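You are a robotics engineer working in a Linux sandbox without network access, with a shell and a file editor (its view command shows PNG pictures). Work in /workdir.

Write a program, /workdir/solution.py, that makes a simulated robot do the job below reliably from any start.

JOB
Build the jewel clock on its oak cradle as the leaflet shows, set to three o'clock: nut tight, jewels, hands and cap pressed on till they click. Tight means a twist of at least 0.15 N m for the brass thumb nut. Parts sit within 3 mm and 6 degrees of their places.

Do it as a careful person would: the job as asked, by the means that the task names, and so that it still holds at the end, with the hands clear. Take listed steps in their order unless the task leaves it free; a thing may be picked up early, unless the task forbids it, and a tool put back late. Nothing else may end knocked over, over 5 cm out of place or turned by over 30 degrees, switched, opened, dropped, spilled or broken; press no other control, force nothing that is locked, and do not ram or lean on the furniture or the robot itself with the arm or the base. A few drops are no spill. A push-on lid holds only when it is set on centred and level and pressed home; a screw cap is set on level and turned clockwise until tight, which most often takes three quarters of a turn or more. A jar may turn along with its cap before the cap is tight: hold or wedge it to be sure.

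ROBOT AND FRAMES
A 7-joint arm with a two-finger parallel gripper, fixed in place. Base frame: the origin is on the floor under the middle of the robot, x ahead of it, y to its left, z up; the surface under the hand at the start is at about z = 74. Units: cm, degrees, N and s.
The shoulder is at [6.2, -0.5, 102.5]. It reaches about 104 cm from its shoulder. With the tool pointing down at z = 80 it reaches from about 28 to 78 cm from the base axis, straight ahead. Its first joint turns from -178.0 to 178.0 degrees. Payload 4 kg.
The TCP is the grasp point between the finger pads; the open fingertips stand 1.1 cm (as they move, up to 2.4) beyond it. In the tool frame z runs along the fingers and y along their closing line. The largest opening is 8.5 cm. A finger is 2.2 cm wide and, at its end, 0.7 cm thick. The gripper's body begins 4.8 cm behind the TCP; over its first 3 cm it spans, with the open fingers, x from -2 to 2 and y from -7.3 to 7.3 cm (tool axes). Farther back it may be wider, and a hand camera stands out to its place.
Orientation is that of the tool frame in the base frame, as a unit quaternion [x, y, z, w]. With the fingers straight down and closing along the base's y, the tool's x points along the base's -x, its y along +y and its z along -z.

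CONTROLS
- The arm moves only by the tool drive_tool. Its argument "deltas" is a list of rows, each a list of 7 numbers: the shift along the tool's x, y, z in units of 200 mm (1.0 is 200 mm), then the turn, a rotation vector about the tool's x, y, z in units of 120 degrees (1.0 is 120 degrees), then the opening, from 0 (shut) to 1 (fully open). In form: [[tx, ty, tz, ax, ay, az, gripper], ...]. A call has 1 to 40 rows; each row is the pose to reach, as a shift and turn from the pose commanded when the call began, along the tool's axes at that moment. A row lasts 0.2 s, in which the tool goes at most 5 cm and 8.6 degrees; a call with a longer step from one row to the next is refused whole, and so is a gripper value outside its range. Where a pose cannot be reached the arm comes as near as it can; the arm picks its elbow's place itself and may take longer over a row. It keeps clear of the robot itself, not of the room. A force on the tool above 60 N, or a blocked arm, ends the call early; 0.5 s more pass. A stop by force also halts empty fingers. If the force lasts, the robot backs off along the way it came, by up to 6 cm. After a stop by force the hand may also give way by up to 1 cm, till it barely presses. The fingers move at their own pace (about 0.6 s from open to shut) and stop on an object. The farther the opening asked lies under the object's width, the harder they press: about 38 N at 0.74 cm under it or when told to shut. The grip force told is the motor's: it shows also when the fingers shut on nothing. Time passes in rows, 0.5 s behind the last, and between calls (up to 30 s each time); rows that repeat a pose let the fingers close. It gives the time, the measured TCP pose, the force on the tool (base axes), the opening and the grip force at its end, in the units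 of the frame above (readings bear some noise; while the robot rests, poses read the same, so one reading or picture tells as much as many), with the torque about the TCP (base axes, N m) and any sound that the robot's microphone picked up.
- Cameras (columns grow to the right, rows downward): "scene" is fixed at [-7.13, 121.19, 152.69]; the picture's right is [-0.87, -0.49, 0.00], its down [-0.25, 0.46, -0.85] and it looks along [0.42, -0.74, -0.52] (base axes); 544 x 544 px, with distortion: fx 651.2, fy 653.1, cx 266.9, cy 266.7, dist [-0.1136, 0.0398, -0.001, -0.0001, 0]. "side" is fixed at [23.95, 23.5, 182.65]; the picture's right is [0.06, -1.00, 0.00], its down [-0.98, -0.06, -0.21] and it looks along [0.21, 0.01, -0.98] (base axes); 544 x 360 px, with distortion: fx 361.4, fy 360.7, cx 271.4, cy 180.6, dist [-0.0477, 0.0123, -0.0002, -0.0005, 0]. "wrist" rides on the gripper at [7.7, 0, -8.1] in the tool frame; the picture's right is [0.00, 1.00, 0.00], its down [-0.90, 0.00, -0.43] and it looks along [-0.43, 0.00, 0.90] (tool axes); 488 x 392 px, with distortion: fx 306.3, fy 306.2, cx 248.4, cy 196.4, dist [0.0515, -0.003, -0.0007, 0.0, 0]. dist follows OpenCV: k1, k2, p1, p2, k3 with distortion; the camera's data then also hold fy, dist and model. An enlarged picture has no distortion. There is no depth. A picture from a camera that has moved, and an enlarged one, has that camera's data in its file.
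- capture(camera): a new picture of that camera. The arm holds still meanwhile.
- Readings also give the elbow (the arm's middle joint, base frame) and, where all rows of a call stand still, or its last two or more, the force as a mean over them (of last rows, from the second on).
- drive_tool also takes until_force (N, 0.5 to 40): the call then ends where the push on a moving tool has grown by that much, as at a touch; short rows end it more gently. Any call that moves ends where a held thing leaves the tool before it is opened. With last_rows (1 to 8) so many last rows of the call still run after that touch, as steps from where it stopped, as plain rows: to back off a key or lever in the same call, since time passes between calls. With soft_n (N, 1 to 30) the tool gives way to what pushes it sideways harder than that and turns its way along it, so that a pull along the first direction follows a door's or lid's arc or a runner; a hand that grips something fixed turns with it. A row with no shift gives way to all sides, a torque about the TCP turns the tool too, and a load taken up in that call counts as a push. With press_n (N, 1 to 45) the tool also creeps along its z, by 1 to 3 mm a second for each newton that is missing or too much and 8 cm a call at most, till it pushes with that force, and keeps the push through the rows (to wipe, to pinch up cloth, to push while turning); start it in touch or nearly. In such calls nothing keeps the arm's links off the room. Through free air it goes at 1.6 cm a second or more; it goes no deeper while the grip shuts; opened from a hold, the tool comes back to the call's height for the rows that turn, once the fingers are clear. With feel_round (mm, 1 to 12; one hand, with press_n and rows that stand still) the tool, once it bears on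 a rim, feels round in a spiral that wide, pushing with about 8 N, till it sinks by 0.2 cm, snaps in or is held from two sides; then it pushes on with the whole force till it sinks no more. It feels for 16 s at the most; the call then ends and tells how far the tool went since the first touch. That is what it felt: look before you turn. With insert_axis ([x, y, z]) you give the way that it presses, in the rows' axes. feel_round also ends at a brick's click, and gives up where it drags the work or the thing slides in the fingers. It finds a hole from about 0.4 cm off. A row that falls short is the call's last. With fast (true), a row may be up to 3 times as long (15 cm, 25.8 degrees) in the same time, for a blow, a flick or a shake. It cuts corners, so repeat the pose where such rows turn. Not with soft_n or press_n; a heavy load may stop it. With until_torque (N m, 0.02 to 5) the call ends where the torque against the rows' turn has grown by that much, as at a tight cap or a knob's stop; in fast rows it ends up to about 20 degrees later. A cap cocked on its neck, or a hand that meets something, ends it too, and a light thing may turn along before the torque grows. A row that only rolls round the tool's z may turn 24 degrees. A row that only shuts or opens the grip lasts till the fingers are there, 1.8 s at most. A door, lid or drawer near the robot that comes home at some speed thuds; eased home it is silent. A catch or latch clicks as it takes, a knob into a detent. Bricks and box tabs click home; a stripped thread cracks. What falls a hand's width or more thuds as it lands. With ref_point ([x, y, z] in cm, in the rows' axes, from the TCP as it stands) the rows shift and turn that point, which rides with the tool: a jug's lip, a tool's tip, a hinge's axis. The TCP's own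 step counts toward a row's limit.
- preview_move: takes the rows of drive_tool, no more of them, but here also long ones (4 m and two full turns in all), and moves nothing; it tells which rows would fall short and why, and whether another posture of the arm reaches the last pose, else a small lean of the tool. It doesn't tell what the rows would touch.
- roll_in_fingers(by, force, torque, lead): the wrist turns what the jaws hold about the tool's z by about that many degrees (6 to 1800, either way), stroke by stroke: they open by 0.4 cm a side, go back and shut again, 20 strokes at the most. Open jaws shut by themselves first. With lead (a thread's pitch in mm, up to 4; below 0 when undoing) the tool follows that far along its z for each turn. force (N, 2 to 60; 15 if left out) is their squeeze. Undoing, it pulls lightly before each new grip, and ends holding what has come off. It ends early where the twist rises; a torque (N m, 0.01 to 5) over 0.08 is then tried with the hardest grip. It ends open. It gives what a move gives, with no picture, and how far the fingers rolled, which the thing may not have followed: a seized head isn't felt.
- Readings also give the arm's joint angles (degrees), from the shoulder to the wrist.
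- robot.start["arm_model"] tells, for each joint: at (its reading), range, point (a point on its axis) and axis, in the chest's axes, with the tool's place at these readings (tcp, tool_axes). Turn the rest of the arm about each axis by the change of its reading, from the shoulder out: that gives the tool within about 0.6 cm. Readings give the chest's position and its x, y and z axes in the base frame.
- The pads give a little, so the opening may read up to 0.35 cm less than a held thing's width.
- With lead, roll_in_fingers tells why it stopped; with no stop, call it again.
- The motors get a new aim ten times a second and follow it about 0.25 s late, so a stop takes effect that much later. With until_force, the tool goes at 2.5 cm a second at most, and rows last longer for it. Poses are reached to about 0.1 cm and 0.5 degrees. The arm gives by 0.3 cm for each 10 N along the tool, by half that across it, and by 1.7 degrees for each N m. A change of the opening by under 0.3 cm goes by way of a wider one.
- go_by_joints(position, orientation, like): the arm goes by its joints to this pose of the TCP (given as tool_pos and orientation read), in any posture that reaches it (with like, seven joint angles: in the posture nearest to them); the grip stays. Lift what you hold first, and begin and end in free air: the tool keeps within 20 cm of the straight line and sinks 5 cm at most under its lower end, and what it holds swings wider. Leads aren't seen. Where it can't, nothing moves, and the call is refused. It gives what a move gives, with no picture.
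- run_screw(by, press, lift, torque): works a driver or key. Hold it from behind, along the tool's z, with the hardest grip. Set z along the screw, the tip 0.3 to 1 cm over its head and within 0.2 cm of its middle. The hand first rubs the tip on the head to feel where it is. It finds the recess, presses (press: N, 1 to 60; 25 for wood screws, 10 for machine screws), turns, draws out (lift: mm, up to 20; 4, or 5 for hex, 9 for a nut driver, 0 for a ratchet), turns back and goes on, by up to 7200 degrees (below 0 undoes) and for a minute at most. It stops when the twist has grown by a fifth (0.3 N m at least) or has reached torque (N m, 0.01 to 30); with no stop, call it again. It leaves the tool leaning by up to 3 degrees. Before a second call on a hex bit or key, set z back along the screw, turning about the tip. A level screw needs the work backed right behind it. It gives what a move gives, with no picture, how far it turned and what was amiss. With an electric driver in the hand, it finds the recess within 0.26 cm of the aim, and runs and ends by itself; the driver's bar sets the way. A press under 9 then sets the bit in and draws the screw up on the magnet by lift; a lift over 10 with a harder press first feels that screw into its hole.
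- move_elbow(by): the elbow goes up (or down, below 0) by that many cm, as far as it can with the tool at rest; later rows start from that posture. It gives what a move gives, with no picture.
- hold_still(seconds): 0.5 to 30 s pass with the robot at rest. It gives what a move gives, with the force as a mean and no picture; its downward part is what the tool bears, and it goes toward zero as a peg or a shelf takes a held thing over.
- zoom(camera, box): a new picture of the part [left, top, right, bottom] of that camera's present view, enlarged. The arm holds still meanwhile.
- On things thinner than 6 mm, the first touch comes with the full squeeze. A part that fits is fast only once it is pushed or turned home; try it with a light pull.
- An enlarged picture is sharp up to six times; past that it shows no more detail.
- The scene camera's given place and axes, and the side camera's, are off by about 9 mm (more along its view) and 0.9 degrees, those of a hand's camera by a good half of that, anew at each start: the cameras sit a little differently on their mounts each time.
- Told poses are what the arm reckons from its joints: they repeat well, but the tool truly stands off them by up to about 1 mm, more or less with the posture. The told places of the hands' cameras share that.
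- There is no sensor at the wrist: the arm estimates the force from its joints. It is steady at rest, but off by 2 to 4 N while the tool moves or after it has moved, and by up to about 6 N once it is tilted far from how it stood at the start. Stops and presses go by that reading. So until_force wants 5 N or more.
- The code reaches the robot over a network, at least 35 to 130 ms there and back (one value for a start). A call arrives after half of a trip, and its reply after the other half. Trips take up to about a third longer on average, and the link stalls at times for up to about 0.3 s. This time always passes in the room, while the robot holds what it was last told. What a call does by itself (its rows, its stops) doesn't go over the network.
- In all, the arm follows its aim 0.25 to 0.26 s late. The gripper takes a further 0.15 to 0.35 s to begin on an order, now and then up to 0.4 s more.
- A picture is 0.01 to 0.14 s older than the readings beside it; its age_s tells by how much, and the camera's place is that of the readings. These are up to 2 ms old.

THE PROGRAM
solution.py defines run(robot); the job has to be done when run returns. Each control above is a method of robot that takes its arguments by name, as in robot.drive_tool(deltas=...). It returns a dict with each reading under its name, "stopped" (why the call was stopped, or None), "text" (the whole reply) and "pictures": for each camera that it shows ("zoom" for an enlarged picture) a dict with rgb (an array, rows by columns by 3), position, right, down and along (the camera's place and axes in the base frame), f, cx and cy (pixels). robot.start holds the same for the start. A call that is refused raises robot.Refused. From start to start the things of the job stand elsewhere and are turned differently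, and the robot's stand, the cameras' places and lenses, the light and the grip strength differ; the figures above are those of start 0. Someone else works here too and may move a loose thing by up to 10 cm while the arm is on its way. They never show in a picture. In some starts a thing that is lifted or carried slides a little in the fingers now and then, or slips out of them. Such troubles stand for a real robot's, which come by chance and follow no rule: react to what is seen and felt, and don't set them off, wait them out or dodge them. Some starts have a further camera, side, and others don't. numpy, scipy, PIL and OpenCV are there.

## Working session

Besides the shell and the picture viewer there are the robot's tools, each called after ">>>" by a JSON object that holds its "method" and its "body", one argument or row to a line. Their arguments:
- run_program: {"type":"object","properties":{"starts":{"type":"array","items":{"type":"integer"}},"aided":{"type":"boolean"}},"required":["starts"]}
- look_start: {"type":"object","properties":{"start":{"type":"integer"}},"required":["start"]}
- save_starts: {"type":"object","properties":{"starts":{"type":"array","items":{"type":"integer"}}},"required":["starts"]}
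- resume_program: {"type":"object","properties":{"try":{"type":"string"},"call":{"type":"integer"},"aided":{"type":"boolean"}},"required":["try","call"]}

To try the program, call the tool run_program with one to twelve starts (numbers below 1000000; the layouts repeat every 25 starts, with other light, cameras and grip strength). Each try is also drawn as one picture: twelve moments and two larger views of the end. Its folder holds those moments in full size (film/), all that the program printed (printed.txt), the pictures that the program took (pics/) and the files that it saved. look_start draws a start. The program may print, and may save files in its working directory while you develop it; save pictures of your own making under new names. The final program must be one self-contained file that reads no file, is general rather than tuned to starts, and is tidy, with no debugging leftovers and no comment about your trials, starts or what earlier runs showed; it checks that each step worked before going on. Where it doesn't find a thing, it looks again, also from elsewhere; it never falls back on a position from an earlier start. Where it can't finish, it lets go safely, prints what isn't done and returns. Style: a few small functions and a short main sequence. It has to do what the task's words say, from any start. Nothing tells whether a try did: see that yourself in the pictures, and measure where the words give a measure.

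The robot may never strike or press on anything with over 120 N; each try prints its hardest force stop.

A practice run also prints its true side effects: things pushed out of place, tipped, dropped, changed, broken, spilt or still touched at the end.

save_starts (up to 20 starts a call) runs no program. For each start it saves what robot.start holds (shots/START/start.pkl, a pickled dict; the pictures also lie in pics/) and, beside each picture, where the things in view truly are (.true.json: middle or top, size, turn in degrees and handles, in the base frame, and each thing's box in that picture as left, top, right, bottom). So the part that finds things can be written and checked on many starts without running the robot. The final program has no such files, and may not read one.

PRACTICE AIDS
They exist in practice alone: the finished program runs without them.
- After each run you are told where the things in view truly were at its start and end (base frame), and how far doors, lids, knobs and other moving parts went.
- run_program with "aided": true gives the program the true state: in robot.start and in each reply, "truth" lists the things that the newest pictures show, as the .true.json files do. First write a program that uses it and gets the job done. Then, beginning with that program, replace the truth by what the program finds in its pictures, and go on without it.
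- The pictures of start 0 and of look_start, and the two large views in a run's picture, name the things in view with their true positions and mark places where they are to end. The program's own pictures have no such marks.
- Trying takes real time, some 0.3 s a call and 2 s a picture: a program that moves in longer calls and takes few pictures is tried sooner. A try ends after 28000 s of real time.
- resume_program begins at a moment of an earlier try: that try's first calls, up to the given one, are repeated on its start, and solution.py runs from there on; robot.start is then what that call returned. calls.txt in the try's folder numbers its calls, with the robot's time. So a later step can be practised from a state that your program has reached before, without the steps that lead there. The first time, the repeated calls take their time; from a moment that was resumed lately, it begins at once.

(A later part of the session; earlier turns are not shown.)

```bash
cd /workdir && ls && wc -l src/* && cat mk.sh && cat fin.py
```

```text
base.py
cache
dev.py
e1.py
e2.py
e3.py
e4.py
e5.py
ed.py
elb.py
fin.py
final.py
geo.py
head.txt
hv.py
js.py
jt.py
lib.py
mk.sh
mont.py
ofl.py
old
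pics
pp.sh
runs
sb.py
sb2.py
shots
show.py
solution.py
src
start0
sv.py
t1.py
t10.py
t11.py
t12.py
t13.py
t14.py
t15.py
t16.py
t17.py
t18.py
t19.py
t2.py
t20.py
t21.py
t22.py
t23.py
t24.py
t25.py
t3.py
t4.py
t5.py
t6.py
t7.py
t8.py
t9.py
v
x0.py
x1.py
x2.py
x3.py
x4.py
x5.py
x6.py
x7.py
x8.py
x8b.py
x9.py
xt.py
xx.py
  120 src/a_geo.py
   51 src/b_models.py
  136 src/c_vision.py
  201 src/d_arm.py
   74 src/e_setup.py
  110 src/f_survey.py
   71 src/g_parts.py
  327 src/h_bench.py
  179 src/i_grasp.py
  234 src/j_fit.py
  102 src/k_main.py
   67 src/z_dev.py
 1672 total
#!/bin/bash
# dev build: all of src + an experiment file; with RUN CALL also the checkpoint to resume from
cat src/[a-y]_*.py src/z_dev.py > lib.py; cp lib.py solution.py
python3 - "$2" "$3" >> solution.py <<'PY'
import sys,pickle,base64
if sys.argv[1]:
    S=pickle.load(open(f'runs/{sys.argv[1]}/log.pkl','rb'))[1]; n=int(sys.argv[2])
    print('BLOB =',repr(base64.b64encode(pickle.dumps((n,S['ck'][n])))))
else: print('BLOB = None')
PY
cat $1 >> solution.py; python3 -c "import ast;ast.parse(open('solution.py').read())"; date
"""Builds final.py from src without the development hooks."""
import ast, glob, re
src = ''.join(open(f).read() for f in sorted(glob.glob('src/[a-y]_*.py')))
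def dev(node):
    text = ast.unparse(node)
    return bool(re.match(r'(trace|say|checkpoint)\(|TAG\[0\] =|LOG and |note = ', text))
lines = src.split('\n')
off = [0]
for l in lines: off.append(off[-1] + len(l) + 1)
span = lambda n: (off[n.lineno - 1] + n.col_offset, off[n.end_lineno - 1] + n.end_col_offset)
cuts = []
for n in ast.walk(ast.parse(src)):
    if isinstance(n, (ast.Expr, ast.Assign)) and dev(n): cuts.append((*span(n), '\0'))
    if isinstance(n, ast.Call) and getattr(n.func, 'id', '') == 'shown':
        a, b = span(n); c, d = span(n.args[2]); cuts += [(a, c, ''), (d, b, '')]
gone = [c for c in cuts if c[2]]
cuts = [c for c in cuts if c[2] or not any(a <= c[0] < b for a, b, _ in gone)]
for a, b, new in sorted(cuts, reverse=True): src = src[:a] + new + src[b:]
src = re.sub(r'; \0', '', src)
src = re.sub(r'\n *\0(?=\n)', '', src)
assert '\0' not in src, [l for l in src.split('\n') if '\0' in l]
src = src[:src.index('\n\ndef run(robot)')].replace('def main(robot)', 'def run(robot)')
src = src.replace('restore(robot, BLOB) if BLOB else Bench(Arm(Proxy(robot)))', 'Bench(Arm(robot))')
src = open('head.txt').read() + src
open('final.py', 'w').write(src)
ast.parse(src); print(len(src.split('\n')), 'lines; longest', max(map(len, src.split('\n'))))
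for w in ('trace', 'say(', 'shown(', 'LOG', 'TAG', 'BLOB', 'open(', 'pickle'): assert w not in src, w
```

```bash
cd /workdir && cat head.txt src/a_geo.py src/b_models.py src/c_vision.py
```

```text
"""Builds the jewel clock on its cradle and sets it to three o'clock.

The hand's camera is calibrated on the cradle's pocket and a survey maps where the parts lie. Then, in the
leaflet's order, each part is found by fitting its outline to close pictures, turned upright if need be,
measured again in the fingers, set on its seat by feel, and checked by its click or in a picture.
"""
from dataclasses import dataclass, replace
from functools import cache
from itertools import product

import cv2
import numpy as np
from scipy.optimize import least_squares
from scipy.spatial import ConvexHull, cKDTree
from scipy.spatial.transform import Rotation

# ---------------------------------------------------------------- poses

X, Y, Z = np.eye(3)


def pose(at=(0, 0, 0), turn=(0, 0, 0)):
    """4x4 pose from a place (cm) and a rotation vector (degrees)."""
    T = np.eye(4)
    T[:3, :3] = Rotation.from_rotvec(np.array(turn, float), degrees=True).as_matrix()
    T[:3, 3] = at
    return T


def turn_of(T):
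    return Rotation.from_matrix(T[:3, :3]).as_rotvec(degrees=True)


def inv(T):
    return np.linalg.inv(T)


def apply(T, points):
    return np.asarray(points, float) @ T[:3, :3].T + T[:3, 3]


def nudged(T, shift=(0, 0, 0), turn=(0, 0, 0)):
    """T turned about its own origin and shifted, both along the base's axes."""
    out = pose(turn=turn) @ T
    out[:3, 3] = T[:3, 3] + shift
    return out


def norm(v):
    return np.linalg.norm(v, axis=-1)


def unit(v):
    return v / (norm(v)[..., None] + 1e-12)


def wrap(angle):
    return (angle + 180) % 360 - 180


def bearing(v):
    return np.degrees(np.arctan2(v[1], v[0]))


def toward(angle):
    return np.array([np.cos(np.radians(angle)), np.sin(np.radians(angle)), 0])


def swing(a, b):
    """The shortest rotation vector that takes direction a to direction b."""
    axis = np.cross(a, b)
    return unit(axis) * np.degrees(np.arctan2(norm(axis), np.dot(a, b)))


# ---------------------------------------------------------------- shapes

def lathe(*profile, at=(0, 0), sides=24):
    """Rings of a round, convex piece from (radius, height) pairs."""
    circle = np.array([toward(360 * k / sides) for k in range(sides)])
    return np.array([circle * r + (*at, z) for r, z in profile])


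def prism(corners, *heights):
    return np.array([[(x, y, z) for x, y in corners] for z in heights], float)


def block(x0, x1, y0, y1, *heights):
    return prism([(x0, y0), (x1, y0), (x1, y1), (x0, y1)], *heights)


class Shape:
    """Convex pieces, each a stack of rings; a piece of one ring is a drawn line, such as a hole's rim."""

    def __init__(self, *pieces, step=0.15):
        self.hulls = [np.unique(ConvexHull(p.reshape(-1, 3)).equations.round(5), axis=0)
                      for p in pieces if len(p) > 1]
        self.corners = np.concatenate([p.reshape(-1, 3) for p in pieces])
        rows = []
        for piece in pieces:
            for ring in piece:
                rows += [(a, b, 0 * Z, 0 * Z) for a, b in zip(ring, np.roll(ring, -1, 0))]
            for low, high in zip(piece, piece[1:]):
                normal = np.cross(np.roll(low, -1, 0) - low, high - low) * (len(low) > 12)
                rows += zip(low, high, normal, np.roll(normal, 1, 0))
        samples = []
        for a, b, left, right in rows:
            n = max(1, round(norm(b - a) / step))
            samples += [(a + (b - a) * (k + 0.5) / n, (b - a) / n, left, right) for k in range(n)]
        self.points, self.spans, self.left, self.right = np.array(samples).transpose(1, 0, 2)

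    def hides(self, points, eye, margin=-0.005):
        """Which points are hidden from the eye, all in the shape's own frame."""
        hidden = np.zeros(len(points), bool)
        for planes in self.hulls:
            start = points @ planes[:, :3].T + planes[:, 3] - margin
            rate = (eye - points) @ planes[:, :3].T + 1e-12
            cross = -start / rate
            hidden |= np.where(rate < 0, cross, 0).max(1).clip(0) < np.where(rate > 0, cross, 1).min(1)
        return hidden

    def edges(self, eye):
        """Points on the creases and outlines seen from the eye, and the piece of edge that each stands for."""
        sight = eye - self.points
        keep = (self.left * sight).sum(1) * (self.right * sight).sum(1) <= 0
        keep[keep] = ~self.hides(self.points[keep], eye)
        return self.points[keep], self.spans[keep]


# ---------------------------------------------------------------- the kit (cm; x is twelve o'clock)

NOTCHED = [(-2.86, -2.86), (2.86, -2.86), (2.86, -0.9), (4.65, -0.9), (4.65, 0.9), (2.86, 0.9), (2.86, 2.86), (-2.86, 2.86)]
POCKET = Shape(prism(NOTCHED, 0))
RIM = block(-9.2, 11.2, -9.2, 9.2, 0)
CRADLE = Shape(prism(NOTCHED, 0), RIM, step=0.4)
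BOARD_Z, BENCH_Z, TABLE_EDGE, WALL = -2.6, -3.5, -20.5, -58  # in the cradle's frame
LEAFLET = 18.9  # the nearest that its foot stands

SOCKETS = [7.07 * toward(-30 * hour) + 0.6 * Z for hour in range(12)]
SHAFT = [lathe((0.4, -0.35), (0.4, 2.68), (0.3, 2.78), sides=16), lathe((0.275, 2.78), (0.275, 3.77), sides=16),
         lathe((0.19, 3.77), (0.19, 4.65), sides=16), lathe((0.12, 4.65), (0.12, 5.18), sides=16)]
BOSS = lathe((2.22, 0.62), (2.2, 1.61))
BARE_SHAFT = Shape(block(-2.8, 2.8, -2.8, 2.8, -0.45, -0.4), *SHAFT)
SHAFT_IN_POCKET = Shape(prism(NOTCHED, 0), *SHAFT)
SHAFT_IN_BOSS = Shape(BOSS, *SHAFT)

MOVEMENT = Shape(block(-2.8, 2.8, -2.8, 2.8, 0.15, 1.6), *[piece + 2 * Z for piece in SHAFT],
                 lathe((0.77, 0.56), at=(3.66, 0)), lathe((0.4, 0.56), at=(3.66, 0)), step=0.3)
DIAL = [lathe((8.97, 0.6), sides=72), BOSS, lathe((0.44, 1.62)), block(8.97, 10.8, -1, 1, 0.5),
        *[lathe((r, 1.07), at=c[:2]) for c in SOCKETS for r in (1.085, 1.29)]]
FACE = Shape(*DIAL, step=0.4)
FACE_ON_CRADLE = Shape(*DIAL, RIM, step=0.4)
RING = Shape(lathe((1.2, 0), (1.2, 0.38)), lathe((0.5, 0)), lathe((0.5, 0.4)))
WASHER = Shape(lathe((1.4, 0), (1.4, 0.31), (0.5, 0.42)), lathe((0.5, 0)))
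NUT = Shape(lathe((1.19, 0), (1.19, 0.8)), lathe((0.5, 0)), lathe((0.5, 0.8)))
JEWEL = Shape(lathe((0.87, 0), (0.985, 0.15), (0.985, 1.24), (0.59, 1.7)))
CAP = Shape(lathe((0.675, 0), (0.675, 0.55), (0.675, 0.97), (0.35, 1.28)))


def clock_hand(hole, widest, half_width, length):
    blade = [(0.7, -0.23), (widest, -half_width), (length, 0), (widest, half_width), (0.7, 0.23)]
    return Shape(lathe((0.79, 0), (0.79, 0.84)), lathe((hole, 0)), lathe((hole, 0.86)), prism(blade, 0.07))


HUB = Shape(lathe((0.79, 0), (0.79, 0.84)), lathe((0.31, 0)), lathe((0.31, 0.86)))
HOUR = clock_hand(0.36, 2.8, 0.63, 4.6)
MINUTE = clock_hand(0.27, 4.1, 0.44, 6.7)


def fingertip(width):
    """How far the fingertips stand beyond the TCP at this opening."""
    return np.sqrt(32.7 - (width / 2 - 0.55) ** 2) - 3.29


def fingers(width):
    tip, y = fingertip(width), width / 2
    parts = [(1.15, y - 0.03, y + 0.8, tip + 0.05), (1.2, y + 0.7, y + 1.7, tip - 1.5), (1.9, y - 0.03, y + 4, tip - 3.6)]
    return Shape(*[block(-x, x, s * near, s * far, -6, end) for x, near, far, end in parts for s in (1, -1)], step=9)


# ---------------------------------------------------------------- fitting shapes to pictures

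FREE, LEVEL, SLIDE = (0, 0, 0, 0, 0, 0), (0, 0, 0, 99, 99, 0), (0, 0, 999, 99, 99, 0)


def to_lab(rgb):
    return cv2.cvtColor(rgb.clip(0, 1).astype(np.float32), cv2.COLOR_RGB2Lab)


def camera_pose(picture):
    axes = np.c_[picture["right"], picture["down"], picture["along"]]
    return pose(picture["position"], Rotation.from_matrix(axes).as_rotvec(degrees=True))


class View:
    """A picture of the hand's camera, with the camera's and the tool's pose."""

    def __init__(self, picture, mount, fix, width):
        self.rgb, self.f, self.centre = picture["rgb"], picture["f"], np.array([picture["cx"], picture["cy"]])
        self.size = np.array(self.rgb.shape[1::-1])
        self.told = camera_pose(picture)
        self.camera, self.tool = self.told @ fix, self.told @ inv(mount)
        self.covers = [(fingers(width), self.tool)]
        self.lab = cv2.GaussianBlur(to_lab(self.rgb / 255), (0, 0), 1.0)
        gx, gy = (cv2.Sobel(self.lab, cv2.CV_32F, d, 1 - d, scale=1 / 8) for d in (1, 0))
        self.faint = 0.35 + 2 * float(np.median(norm(gx)))
        slopes = [norm(gx * np.float32(np.cos(a)) + gy * np.float32(np.sin(a))) for a in np.arange(8) * np.pi / 8]
        maps = []
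        for k in range(8):
            crisp = (slopes[k] - np.maximum(0.6 * slopes[k - 4], cv2.GaussianBlur(slopes[k], (0, 0), 4))).clip(0)
            maps.append(cv2.blur(cv2.dilate(crisp / (crisp + self.faint), np.ones((3, 3))), (3, 3))[::2, ::2] - 0.25)
        self.maps = np.array(maps)

    def project(self, points):
        q = apply(inv(self.camera), points)
        return q[..., :2] / q[..., 2:] * self.f + self.centre

    def on_plane(self, pixels, z):
        rays = np.insert((np.array(pixels, float) - self.centre) / self.f, 2, 1, axis=-1) @ self.camera[:3, :3].T
        return self.camera[:3, 3] + rays * (z - self.camera[2, 3]) / rays[..., 2:]

    def sees(self, points, margin=3):
        pixels = self.project(points)
        seen = ((pixels > margin) & (pixels < self.size - margin)).all(1)
        for shape, T in self.covers:
            seen &= ~shape.hides(apply(inv(T), points), apply(inv(T), self.camera[:3, 3]))
        return seen

    def outline(self, shape, T):
        """The shape's visible edges: points, pixels, normals and lengths in the picture."""
        points, spans = shape.edges(apply(inv(T), self.camera[:3, 3]))
        points, spans = apply(T, points), spans @ T[:3, :3].T
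        seen = self.sees(points)
        points, pixels = points[seen], self.project(points[seen])
        along = self.project(points + spans[seen]) - pixels
        crowd = cKDTree(pixels).query_ball_point(pixels, 2.0, return_length=True)
        return points, pixels, unit(along)[:, ::-1] * (1, -1), norm(along) / crowd

    def match(self, shape, T, reach):
        """For each edge point, the offset to the best edge within reach pixels, and that edge's strength."""
        points, pixels, normals, lengths = self.outline(shape, T)
        if not len(points):
            return points, pixels, normals, lengths, lengths, lengths
        steps = np.arange(-reach - 1.5, reach + 1.6, 0.5)
        spots = (pixels[:, None] + normals[:, None] * steps[:, None]).astype(np.float32)
        profile = cv2.remap(self.lab, spots[..., 0], spots[..., 1], cv2.INTER_LINEAR, borderMode=cv2.BORDER_REPLICATE)
        slope = norm(profile[:, 4:] - profile[:, :-4]) / 2
        before, here, after, steps = slope[:, :-2], slope[:, 1:-1], slope[:, 2:], steps[3:-3]
        strength = (here >= before) * (here >= after) * here ** 2 / (here ** 2 + self.faint ** 2 * 2)
        best = np.arange(len(points)), (strength * np.exp(-0.5 * (steps / reach) ** 2)).argmax(1)
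        fine = (before[best] - after[best]) / (before[best] - 2 * here[best] + after[best] - 1e-6) / 4
        return points, pixels, normals, lengths, steps[best[1]] + fine.clip(-0.25, 0.25), strength[best]

    def votes(self, shape, T, reach):
        """How well the outline lies on edges, for each shift in the picture (in steps of two pixels)."""
        _, pixels, normals, lengths = self.outline(shape, T)
        if getattr(self, "reach", None) != reach:
            padded = np.pad(self.maps, ((0, 0), (reach, reach), (reach, reach)))
            self.reach, self.windows = reach, np.lib.stride_tricks.sliding_window_view(padded, (2 * reach + 1,) * 2, (1, 2))
        bins = np.round(np.arctan2(normals[:, 1], normals[:, 0]) * 8 / np.pi).astype(int) % 8
        u, v = np.round(pixels / 2).astype(int).T
        return np.tensordot(lengths.astype(np.float32), self.windows[bins, v, u], 1)


def search(views, shape, guesses, span, rise=0.0):
    """Shifts each guess (all near one place) by up to span sideways and rise upward onto the edges; best first."""
    at = apply(guesses[0], shape.corners.mean(0))
    step = 2.5 * norm(at - views[0].camera[:3, 3]) / views[0].f
    flat, tall = np.arange(-int(span / step), int(span / step) + 1) * step, np.arange(-int(rise / step / 2), int(rise / step / 2) + 1) * step * 2
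    shifts = np.stack(np.meshgrid(flat, flat, tall), -1).reshape(-1, 3)
    moves = [np.round((v.project(at + shifts) - v.project(at)) / 2).astype(int) for v in views]
    reaches = [abs(m).max() for m in moves]
    found = []
    for T in guesses:
        total = sum(v.votes(shape, T, r)[m[:, 1] + r, m[:, 0] + r] for v, m, r in zip(views, moves, reaches))
        found.append((total.max(), nudged(T, shifts[total.argmax()])))
    return [T for _, T in sorted(found, key=lambda f: -f[0])]


def refine(views, shape, start, hold=FREE):
    """Least-squares fit of a pose to the edges; hold ties its shift (cm) and turn (degrees) to the start."""
    T, prior = start, np.diag((np.array(hold) + (1, 1, 1, 0.1, 0.1, 0.1)) ** 2)
    for reach in (5, 4, 3, 2, 2):
        slopes, offsets, strengths = [], [], []
        for view in views:
            points, pixels, normals, lengths, offset, strength = view.match(shape, T, reach)
            slope = np.stack([((view.project(points + 0.01 * axis) - pixels) * normals).sum(1) * 100 for axis in (X, Y, Z)], 1)
            slopes.append(np.c_[slope, np.radians(np.cross(points - T[:3, 3], slope))])
            offsets.append(offset)
            strengths.append(strength * lengths / 6)
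        A, offset, strength = (np.concatenate(v) for v in (slopes, offsets, strengths))
        gone, step = np.r_[T[:3, 3] - start[:3, 3], turn_of(T @ inv(start))], np.zeros(6)
        for _ in range(4):
            weight = strength / (1 + ((offset - A @ step) / (0.4 * reach)) ** 2)
            step = np.linalg.solve(A.T * weight @ A + prior, A.T * weight @ offset - prior @ gone)
        T = nudged(T, step[:3], step[3:])
    return T


def support(views, shape, T):
    """The share of the outline that lies on edges, and the evidence for the pose in pixels of edge."""
    length, offset, strength = (np.concatenate(v) for v in zip(*[view.match(shape, T, 3)[3:] for view in views]))
    met = (length * strength * np.exp(-0.5 * (offset / 1.3) ** 2)).sum()
    return met / (length.sum() + 1e-9), met - 0.3 * length.sum()


def best_fit(views, shape, guesses, hold=FREE):
    return max((refine(views, shape, T, hold) for T in guesses), key=lambda T: support(views, shape, T)[1])


def track(views, shape, guesses, span, hold):
    """Finds a shape again near where it should be; returns its pose and the share of its outline that shows."""
    T = best_fit(views, shape, search(views, shape, guesses, span)[:5] + guesses[:1], hold)
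    return shown(views, shape, T), support(views, shape, T)[0]
```

```bash
cd /workdir && cat src/d_arm.py src/e_setup.py src/f_survey.py
```

```text
# ---------------------------------------------------------------- the arm

class Trouble(Exception):
    """A step did not work."""


class Miss(Trouble):
    """The fingers did not get hold of a part."""


class Impasse(Exception):
    """The job cannot go on."""


SHOULDER = np.array([6.0, 0.0, 102.5])
UPPER_ARM, FOREARM, WRIST_TO_TCP, FULL_OPENING = 42.1, 31.4, 31.0, 8.5


def azimuth(point):
    return bearing(point - SHOULDER)


def pointing(at, heading, lean=0.0):
    """A downward tool pose with the camera on the side of heading and the fingers leaning that way."""
    return pose(at, heading * Z) @ pose(turn=-lean * Y) @ pose(turn=180 * X)


def tilt_and_heading(T):
    """The tool's tilt from straight down, and its heading counted from the direction away from the robot."""
    tilt = swing(-Z, T[:3, 2])
    return tilt, wrap(bearing(apply(pose(turn=-tilt), T[:3, 0])) - azimuth(T[:3, 3]))


def reach_to(T):
    return apply(T, -WRIST_TO_TCP * Z) - SHOULDER


def elbow_of(T):
    """Where the elbow will stand: about in the fingers' plane, and giving way a little to the hand's heading."""
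    line = reach_to(T)
    along = (norm(line) ** 2 + UPPER_ARM ** 2 - FOREARM ** 2) / (2 * norm(line))
    out = apply(pose(turn=unit(line) * tilt_and_heading(T)[1] / 4), unit(np.cross(line, np.cross(line, T[:3, 2]))))
    return SHOULDER + unit(line) * along + out * np.sqrt(max(0, UPPER_ARM ** 2 - along ** 2))


def reachable(T):
    """Whether the arm gets to this pose with room to its joint limits."""
    if not 28 < norm(reach_to(T)) < 72.3 or abs(tilt_and_heading(T)[1]) > 160:
        return False
    return norm(swing(SHOULDER + reach_to(T) - elbow_of(T), T[:3, 2])) < 108


def workable(T):
    """Whether the arm gets to this pose and can lift straight up from it."""
    return reachable(T) and reachable(nudged(T, 7 * Z))


def drawn_in(T):
    """The pose, moved toward the robot if it lies past the arm's full stretch."""
    line = reach_to(T)
    return nudged(T, -max(0, norm(line[:2]) - np.sqrt(72.8 ** 2 - line[2] ** 2)) * toward(bearing(line)))


def line_to(start, goal, step=4.6):
    """Poses along the straight line; the hand turns the way that keeps the wrist off its limit."""
    (tilt0, heading0), (tilt1, heading1) = tilt_and_heading(start), tilt_and_heading(goal)
    first, last = azimuth(start[:3, 3]), azimuth(goal[:3, 3])
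    turn, line = heading1 - heading0 + wrap(last - first), (goal - start)[:3, 3]
    count = int(max(norm(line) / step, np.hypot(turn, norm(tilt1 - tilt0)) / 7.0)) + 1
    return [nudged(pointing(start[:3, 3] + k * line, first + heading0 + k * turn), turn=tilt0 + k * (tilt1 - tilt0))
            for k in np.arange(1, count + 1) / count]


class Arm:
    def __init__(self, robot):
        self.robot, self.reply, self.opening, self.settled = robot, robot.start, FULL_OPENING, 0
        self.at = self.reading()
        self.mount, self.fix = inv(self.at) @ camera_pose(robot.start["pictures"]["wrist"]), np.eye(4)
        self.snaps = self.pops = 0  # how many catches were heard to take and to let go
        self.strength, self.knocks = 1, 0  # the hardest grip so far, and how often a free move was stopped

    def reading(self):
        return pose(self.reply["tool_pos"], Rotation.from_quat(self.reply["orientation"]).as_rotvec(degrees=True))

    @property
    def width(self):
        return self.reply["grip_width"]

    def ask(self, control, **arguments):
        try:
            reply = getattr(self.robot, control)(**arguments)
        except self.robot.Refused as refusal:
            raise Trouble(f"the robot refused a call ({refusal})") from refusal
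        heard = " ".join(line for line in reply["text"].splitlines() if line.startswith("heard"))
        self.snaps += heard.count("snap")
        self.pops += heard.count("pop")
        return reply

    def note(self, reply, meant=None, in_touch=False):
        """Keeps track of the commanded pose: readings are noisy, so in free air they only trim it."""
        self.reply, self.strength = reply, max(self.strength, reply["gripper_force"])
        told = self.reading()
        if meant is not None and in_touch and not reply["stopped"]:
            self.at = meant
        elif meant is None or reply["stopped"] or norm((told - meant)[:3, 3]) > 0.3 or norm(turn_of(told @ inv(meant))) > 1.2:
            self.at, self.settled = told, 1
        else:
            self.settled += 1
            gain = max(0.15, 1 / self.settled)
            self.at = nudged(meant, gain * (told - meant)[:3, 3], gain * turn_of(told @ inv(meant)))

    def send(self, steps, meant, **options):
        """Drives through (shift, turn) steps in the tool's axes; returns whether a touch ended the call."""
        rows = [[*map(float, shift / 20), *map(float, turn / 120), float(self.opening / FULL_OPENING)] for shift, turn in steps]
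        reply = self.ask("drive_tool", deltas=rows, **options)
        if not options and not reply["stopped"] and norm(reply["tool_pos"] - meant[:3, 3]) > 0.2:
            reply = self.ask("drive_tool", deltas=[[0] * 6 + rows[-1][6:]])  # lets the arm catch up
        self.note(reply, None if "press_n" in options else meant, bool(options))
        if "left the tool" in reply["text"]:
            raise Trouble("it slipped out of the fingers")
        if reply["stopped"] and not options:
            self.knocks += 1
            raise (Trouble if self.knocks < 3 else Impasse)("the arm met something")
        return bool(reply["stopped"])

    def drive(self, poses, **options):
        steps = [inv(self.at) @ T for T in poses]
        return self.send([(S[:3, 3], turn_of(S)) for S in steps], poses[-1], **options)

    def move(self, *goals, step=4.6, **options):
        goals = [drawn_in(goal) for goal in goals]
        poses = [T for start, goal in zip((self.at, *goals), goals) for T in line_to(start, goal, step)]
        while poses:
            turned = [k for k, T in enumerate(poses[:40]) if norm(turn_of(inv(self.at) @ T)) > 165]
            count = turned[0] if turned else 40
            if self.drive(poses[:count], **options):
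                return True
            poses = poses[count:]
        return False

    def roll(self, angle, step=23.0):
        """Turns about the fingers' line, clockwise when they point down."""
        angles = np.linspace(0, angle, int(abs(angle) / step) + 2)[1:]
        self.send([(0 * Z, a * Z) for a in angles], self.at @ pose(turn=angle * Z))

    def grip(self, opening):
        self.opening = opening
        self.drive([self.at] * 2)

    def unwind(self, goal):
        """Goes by the joints to the plain elbow-up posture."""
        like = [azimuth(goal[:3, 3]), 20, 0, 85, 0, 70, tilt_and_heading(goal)[1]]
        self.note(self.ask("go_by_joints", position=goal[:3, 3].tolist(), like=[float(a) for a in like],
                           orientation=Rotation.from_matrix(goal[:3, :3]).as_quat().tolist()))

    def sags(self):
        """Whether the elbow has swung aside; under a leaning hand that is as it should be."""
        return abs(self.reply["joint angles"][2]) > 35 and norm(tilt_and_heading(self.at)[0]) < 20

    def is_wound_up(self):
        """Whether the wrist has flipped over or stands at a limit."""
        twist, bend, roll = self.reply["joint angles"][4:]
        return abs(twist) > 90 and bend < 0 or max(abs(twist), abs(roll)) > 173

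    def straighten(self, middle):
        """In free air, brings the arm back to its plain posture; it unwinds high over the bench's middle."""
        if self.is_wound_up():
            spot = SHOULDER + 50 * toward(azimuth(middle))
            over = nudged(self.at, spot - self.at[:3, 3], wrap(azimuth(spot) - azimuth(self.at[:3, 3])) * Z)
            self.move(nudged(self.at, 5 * Z), over); trace("UNWIND", self.reply["joint angles"])
            self.unwind(pointing(spot + 3 * Z, azimuth(spot))); trace("unwound", self.reply["joint angles"])
        elif self.sags():
            self.note(self.ask("move_elbow", by=20))

    def picture(self, point=None, half=None):
        """A picture reaching half cm above and below the point, or the whole view."""
        wrist = self.robot.start["pictures"]["wrist"]
        size = np.array(wrist["rgb"].shape[1::-1], float)
        middle, reach = size / 2, size / 2
        if point is not None:
            q = apply(inv(self.at @ self.mount @ self.fix), point)
            reach = reach * np.clip(half / q[2] * wrist["f"] / reach[1], 1 / 6, 1)
            middle = np.clip(q[:2] / q[2] * wrist["f"] + (wrist["cx"], wrist["cy"]), reach, size - reach)
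        reply = self.ask("zoom", camera="wrist", box=[*map(float, middle - reach), *map(float, middle + reach)])
        view = View(reply["pictures"]["zoom"], self.mount, self.fix, self.width)
        if self.fix[0, 3]:  # once calibrated, a picture tells the tool's pose better than a reading
            self.at = nudged(self.at, 0.6 * (view.tool - self.at)[:3, 3], 0.3 * turn_of(view.tool @ inv(self.at)))
            self.settled = 5
        return view

    def viewpoint(self, point, distance, heading=0.0, lean=0.0, aside=0.0, slant=18.0):
        """A pose from which the camera sees the point, slant degrees off the fingers' line and aside cm to one side."""
        sight = distance * np.array([-np.sin(np.radians(slant)), 0, np.cos(np.radians(slant))]) + aside * Y
        for extra in range(0, 50, 5):
            T = nudged(pointing(point, azimuth(point) + heading, lean), turn=-extra * toward(azimuth(point) + 90))
            T = T @ pose(-sight - (self.mount @ self.fix)[:3, 3])
            if reachable(T):
                return T
        raise Trouble("a place is out of sight")


# ---------------------------------------------------------------- getting to know the bench

def overhead(arm, point, height):
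    """A whole picture taken straight down, with the point in its upper part, clear of the fingers."""
    lean = np.degrees(np.arccos(arm.mount[2, 2]))
    inward = min(norm((point - SHOULDER)[:2]) - 0.27 * height, 70)
    spot = np.r_[SHOULDER[:2], point[2] + height] + inward * toward(azimuth(point))
    return pointing(spot, azimuth(point), lean) @ pose(-arm.mount[:3, 3])


def find_cradle(arm):
    """Looks down where the scene camera points, then around there, until the cradle shows."""
    scene, top = arm.robot.start["pictures"]["scene"], 77.5
    middle = scene["position"] + scene["along"] * (top - scene["position"][2]) / scene["along"][2]
    for k, (turn, radius) in enumerate([(5, 60), (30, 60), (-20, 60), (5, 45), (5, 75), (55, 60), (-45, 60)]):
        spot = np.r_[SHOULDER[:2], top] + radius * toward(azimuth(middle) + turn)
        (arm.move if k else arm.unwind)(overhead(arm, spot, 45))
        view = arm.picture()
        guesses = search([view], CRADLE, [pose(spot, yaw * Z) for yaw in range(0, 360, 3)], 20)
        rough = best_fit([view], CRADLE, guesses[:8], LEVEL)
        if support([view], CRADLE, rough)[0] > 0.45:
            return rough
    raise Trouble("the cradle is not to be seen")


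def feel_height(arm, point):
    """Touches a level surface near the point with shut fingers and returns its height."""
    arm.opening = 0
    above = pointing(point + (fingertip(0) + 0.7) * Z, azimuth(point))
    arm.move(nudged(above, 3 * Z), above)
    for _ in range(3):  # a stop well short of the surface is only noise
        if not arm.move(nudged(above, -1.3 * Z), step=0.1, until_force=6):
            raise Trouble("the cradle's top was not felt")
        height = arm.picture().tool[2, 3] - fingertip(0)
        if height < point[2] + 0.2:
            break
    arm.move(nudged(above, 6 * Z))
    return height


def calibrate(arm, cradle):
    """Fits the camera's true seat on the hand and the cradle's pose to views of the pocket from all round."""
    views, matches, mounts = [], [], []
    for distance, heading, lean, aside in [(30, 0, 0, 11), (30, 0, 0, -11), (19, 0, 0, 0), (21, 80, 0, 0),
                                           (21, -80, 0, 0), (23, 0, 22, 0)]:
        arm.move(arm.viewpoint(cradle[:3, 3], distance, heading, lean, aside))
        view = arm.picture(apply(cradle, 0.8 * X), 6)
        guesses = [nudged(cradle, turn=yaw * Z) for yaw in (-2, 0, 2)]
        seen = best_fit([view], POCKET, search([view], POCKET, guesses, 2.5), LEVEL)
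        if support([view], POCKET, seen)[0] > 0.5:
            points, pixels, normals, _, offsets, strengths = view.match(POCKET, seen, 2)
            matches.append((apply(inv(seen), points), pixels + normals * offsets[:, None], normals * strengths[:, None]))
            views.append(view)
            mounts.append(inv(arm.reading()) @ view.told)
    if len(views) < 5:
        raise Trouble("the cradle's pocket does not show clearly")

    def misses(x):
        for view in views:
            view.camera = view.told @ pose(x[:3], x[3:6])
        T = nudged(cradle, x[6:9], x[9] * Z)
        return np.concatenate([((v.project(apply(T, p)) - at) * n).sum(1) for v, (p, at, n) in zip(views, matches)])

    mean = np.mean(mounts, 0)
    arm.mount = pose(mean[:3, 3], turn_of(mean))
    x = least_squares(misses, np.zeros(10), loss="soft_l1").x
    trace("calibrated", x, np.std(misses(x)))
    rise = feel_height(arm, apply(nudged(cradle, x[6:9], x[9] * Z), -6 * X)) - cradle[2, 3]
    x = np.insert(least_squares(lambda x: misses(np.insert(x, 8, rise)), np.delete(x, 8), loss="soft_l1").x, 8, rise)
    arm.fix = pose(x[:3], x[3:6])
    trace("calibrated", x, np.std(misses(x)))
    return nudged(cradle, x[6:9], x[9] * Z)


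# ---------------------------------------------------------------- the survey: where each kind of part may lie

PER_CM = 6
PLAN = np.stack(np.meshgrid(np.arange(-22, 28, 1 / PER_CM), np.arange(-57, 57, 1 / PER_CM), BOARD_Z + 0.7, indexing="ij"), -1)[:, :, 0]
ON_CLOCK = (abs(PLAN[..., 0] - 1) < 10.5) & (abs(PLAN[..., 1]) < 9.5)
PLAN[ON_CLOCK, 2] = 1.3
ON_BOARD = (abs(PLAN[..., 0]) < 14) & (abs(abs(PLAN[..., 1]) - 25) < 13)
WOOD = np.array([0.86, 0.725, 0.51])
HUES = {"red": 33, "orange": 56, "yellow": 89, "green": 140, "blue": -73, "purple": -42}


def blurred(image, cm):
    return cv2.GaussianBlur(image, (0, 0), cm * PER_CM)


def all_round(image, radius):
    """For each spot, the values at twelve places round it, in rising order."""
    image = blurred(image, 0.1 * radius)
    return np.sort([np.roll(image, np.round(toward(a)[:2] * radius * PER_CM).astype(int), (0, 1)) for a in range(0, 360, 30)], 0)


def stands_out(image, radius, around):
    return blurred(image, 0.45 * radius) - all_round(image, around)[-3]


def tint(lab, hue, spread=12):
    return norm(lab[..., 1:]) * np.exp(-0.5 * (wrap(np.degrees(np.arctan2(lab[..., 2], lab[..., 1])) - hue) / spread) ** 2)


def without_glare(image):
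    """Fills the white spot that the light leaves on a glossy top."""
    return cv2.morphologyEx(image, cv2.MORPH_CLOSE, cv2.getStructuringElement(cv2.MORPH_ELLIPSE, (9, 9)))


def likenesses(lab):
    """For each kind of part, how much each spot of a plan view looks like it; 1 is a good match."""
    light, colour = lab[..., 0], norm(lab[..., 1:])
    rubber = np.exp(-(norm((lab - np.float32([46, 33, 26])) * np.float32([0.5, 1, 1])) / 17) ** 2)
    jewels = {name: stands_out(without_glare(tint(lab, hue)), 1, 1.9) / 45 for name, hue in HUES.items()}
    peaks = {name: cv2.dilate(likeness, np.ones((PER_CM + 1,) * 2)) for name, likeness in jewels.items()}
    return {**{name: jewels[name] * (peaks[name] == np.max([*peaks.values()], 0)) for name in HUES},
            "cap": stands_out(without_glare(tint(lab, 5, 15)), 0.7, 1.5) / 35,
            "ring": stands_out(rubber, 1.2, 2.1) / 0.7,
            "washer": stands_out(light - 2 * colour, 1.2, 2.2) / 45,
            "nut": np.minimum(stands_out(-light, 0.3, 0.85), blurred(tint(lab, 92, 20), 0.7) - 12) / 25,
            "hand": np.minimum(stands_out(-light, 0.7, 1.6), stands_out(-light - 2 * colour, 0.7, 1.6)) / 35,
            "movement": stands_out(-light - colour, 2.6, 5) / 45,
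            "face": all_round(tint(lab, -40, 25), 4.6)[3] / 18}


def plan_view(view, cradle):
    """The picture laid flat on the bench in the cradle's frame, where it holds, and the gains that make the board's colour true."""
    pixels = view.project(apply(cradle, PLAN)).astype(np.float32)
    finger_row = view.project(apply(view.tool, [1.3, 4, 1.3]))[1]
    seen = (pixels > 8).all(-1) & (pixels < (view.size[0] - 8, finger_row - 8)).all(-1)
    rgb = cv2.remap(view.rgb, pixels[..., 0], pixels[..., 1], cv2.INTER_LINEAR, borderMode=cv2.BORDER_REPLICATE)
    gains = WOOD / np.median(rgb[ON_BOARD & seen], 0)
    return to_lab(rgb * gains), seen, gains


class Survey:
    """Maps of the likeness to each kind of part over the bench."""

    def __init__(self, arm, cradle):
        self.arm, self.cradle, self.maps, self.gains, self.rounds = arm, cradle, {}, None, 0
        x, y = PLAN[..., 0], PLAN[..., 1]
        self.open = (x > TABLE_EDGE) & (y > WALL + 4) & ((y < 42) | (x < 0))

    def look(self, spots):
        self.arm.opening = FULL_OPENING
        self.arm.move(nudged(self.arm.at, max(0, self.cradle[2, 3] + 15 - self.arm.at[2, 3]) * Z))
        fresh, covered = {}, False
        for spot in apply(self.cradle, np.maximum(apply(inv(self.cradle), spots), (-99, WALL + 13, -99))):
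            self.arm.straighten(self.cradle[:3, 3])
            self.arm.move(overhead(self.arm, spot, 42))
            lab, seen, self.gains = plan_view(self.arm.picture(), self.cradle)
            covered = covered | seen
            for kind, likeness in likenesses(lab).items():
                fresh[kind] = np.maximum(fresh.get(kind, 0), likeness * seen * self.open)
        self.maps = {kind: np.where(covered, fresh[kind], self.maps.get(kind, 0)) for kind in fresh}

    def look_around(self, point):
        self.look([point + side * toward(azimuth(point) + 90) for side in (-9, 9)])

    def look_everywhere(self):
        """Each round looks from other places, so that glare and shadows move."""
        shift = 6 * toward(130 * self.rounds) * (self.rounds > 0)
        self.rounds += 1
        places = [(8, 16), (4, 42), (-16, 42), (-18, 16), (-18, -10), (-16, -34), (4, -40), (8, -16)]
        self.look([apply(self.cradle, shift + (x, y, BOARD_Z)) for x, y in places])

    def near(self, point, radius):
        return norm((apply(self.cradle, PLAN) - point)[..., :2]) < radius

    def forget(self, point, radius):
        near = self.near(point, radius)
        for likeness in self.maps.values():
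            likeness[near] = 0

    def expect(self, kind, point):
        self.maps[kind] = np.maximum(self.maps[kind], blurred(self.near(point, 0.5) * 6.0, 0.4))

    def spots(self, kind, least):
        """The likely places of a kind of part, best first, and their likenesses."""
        likeness = self.maps[kind]
        peak = (likeness == cv2.dilate(likeness, np.ones((3 * PER_CM + 1,) * 2))) & (likeness > least)
        order = np.argsort(-likeness[peak])
        return apply(self.cradle, PLAN[peak][order]), likeness[peak][order]
```

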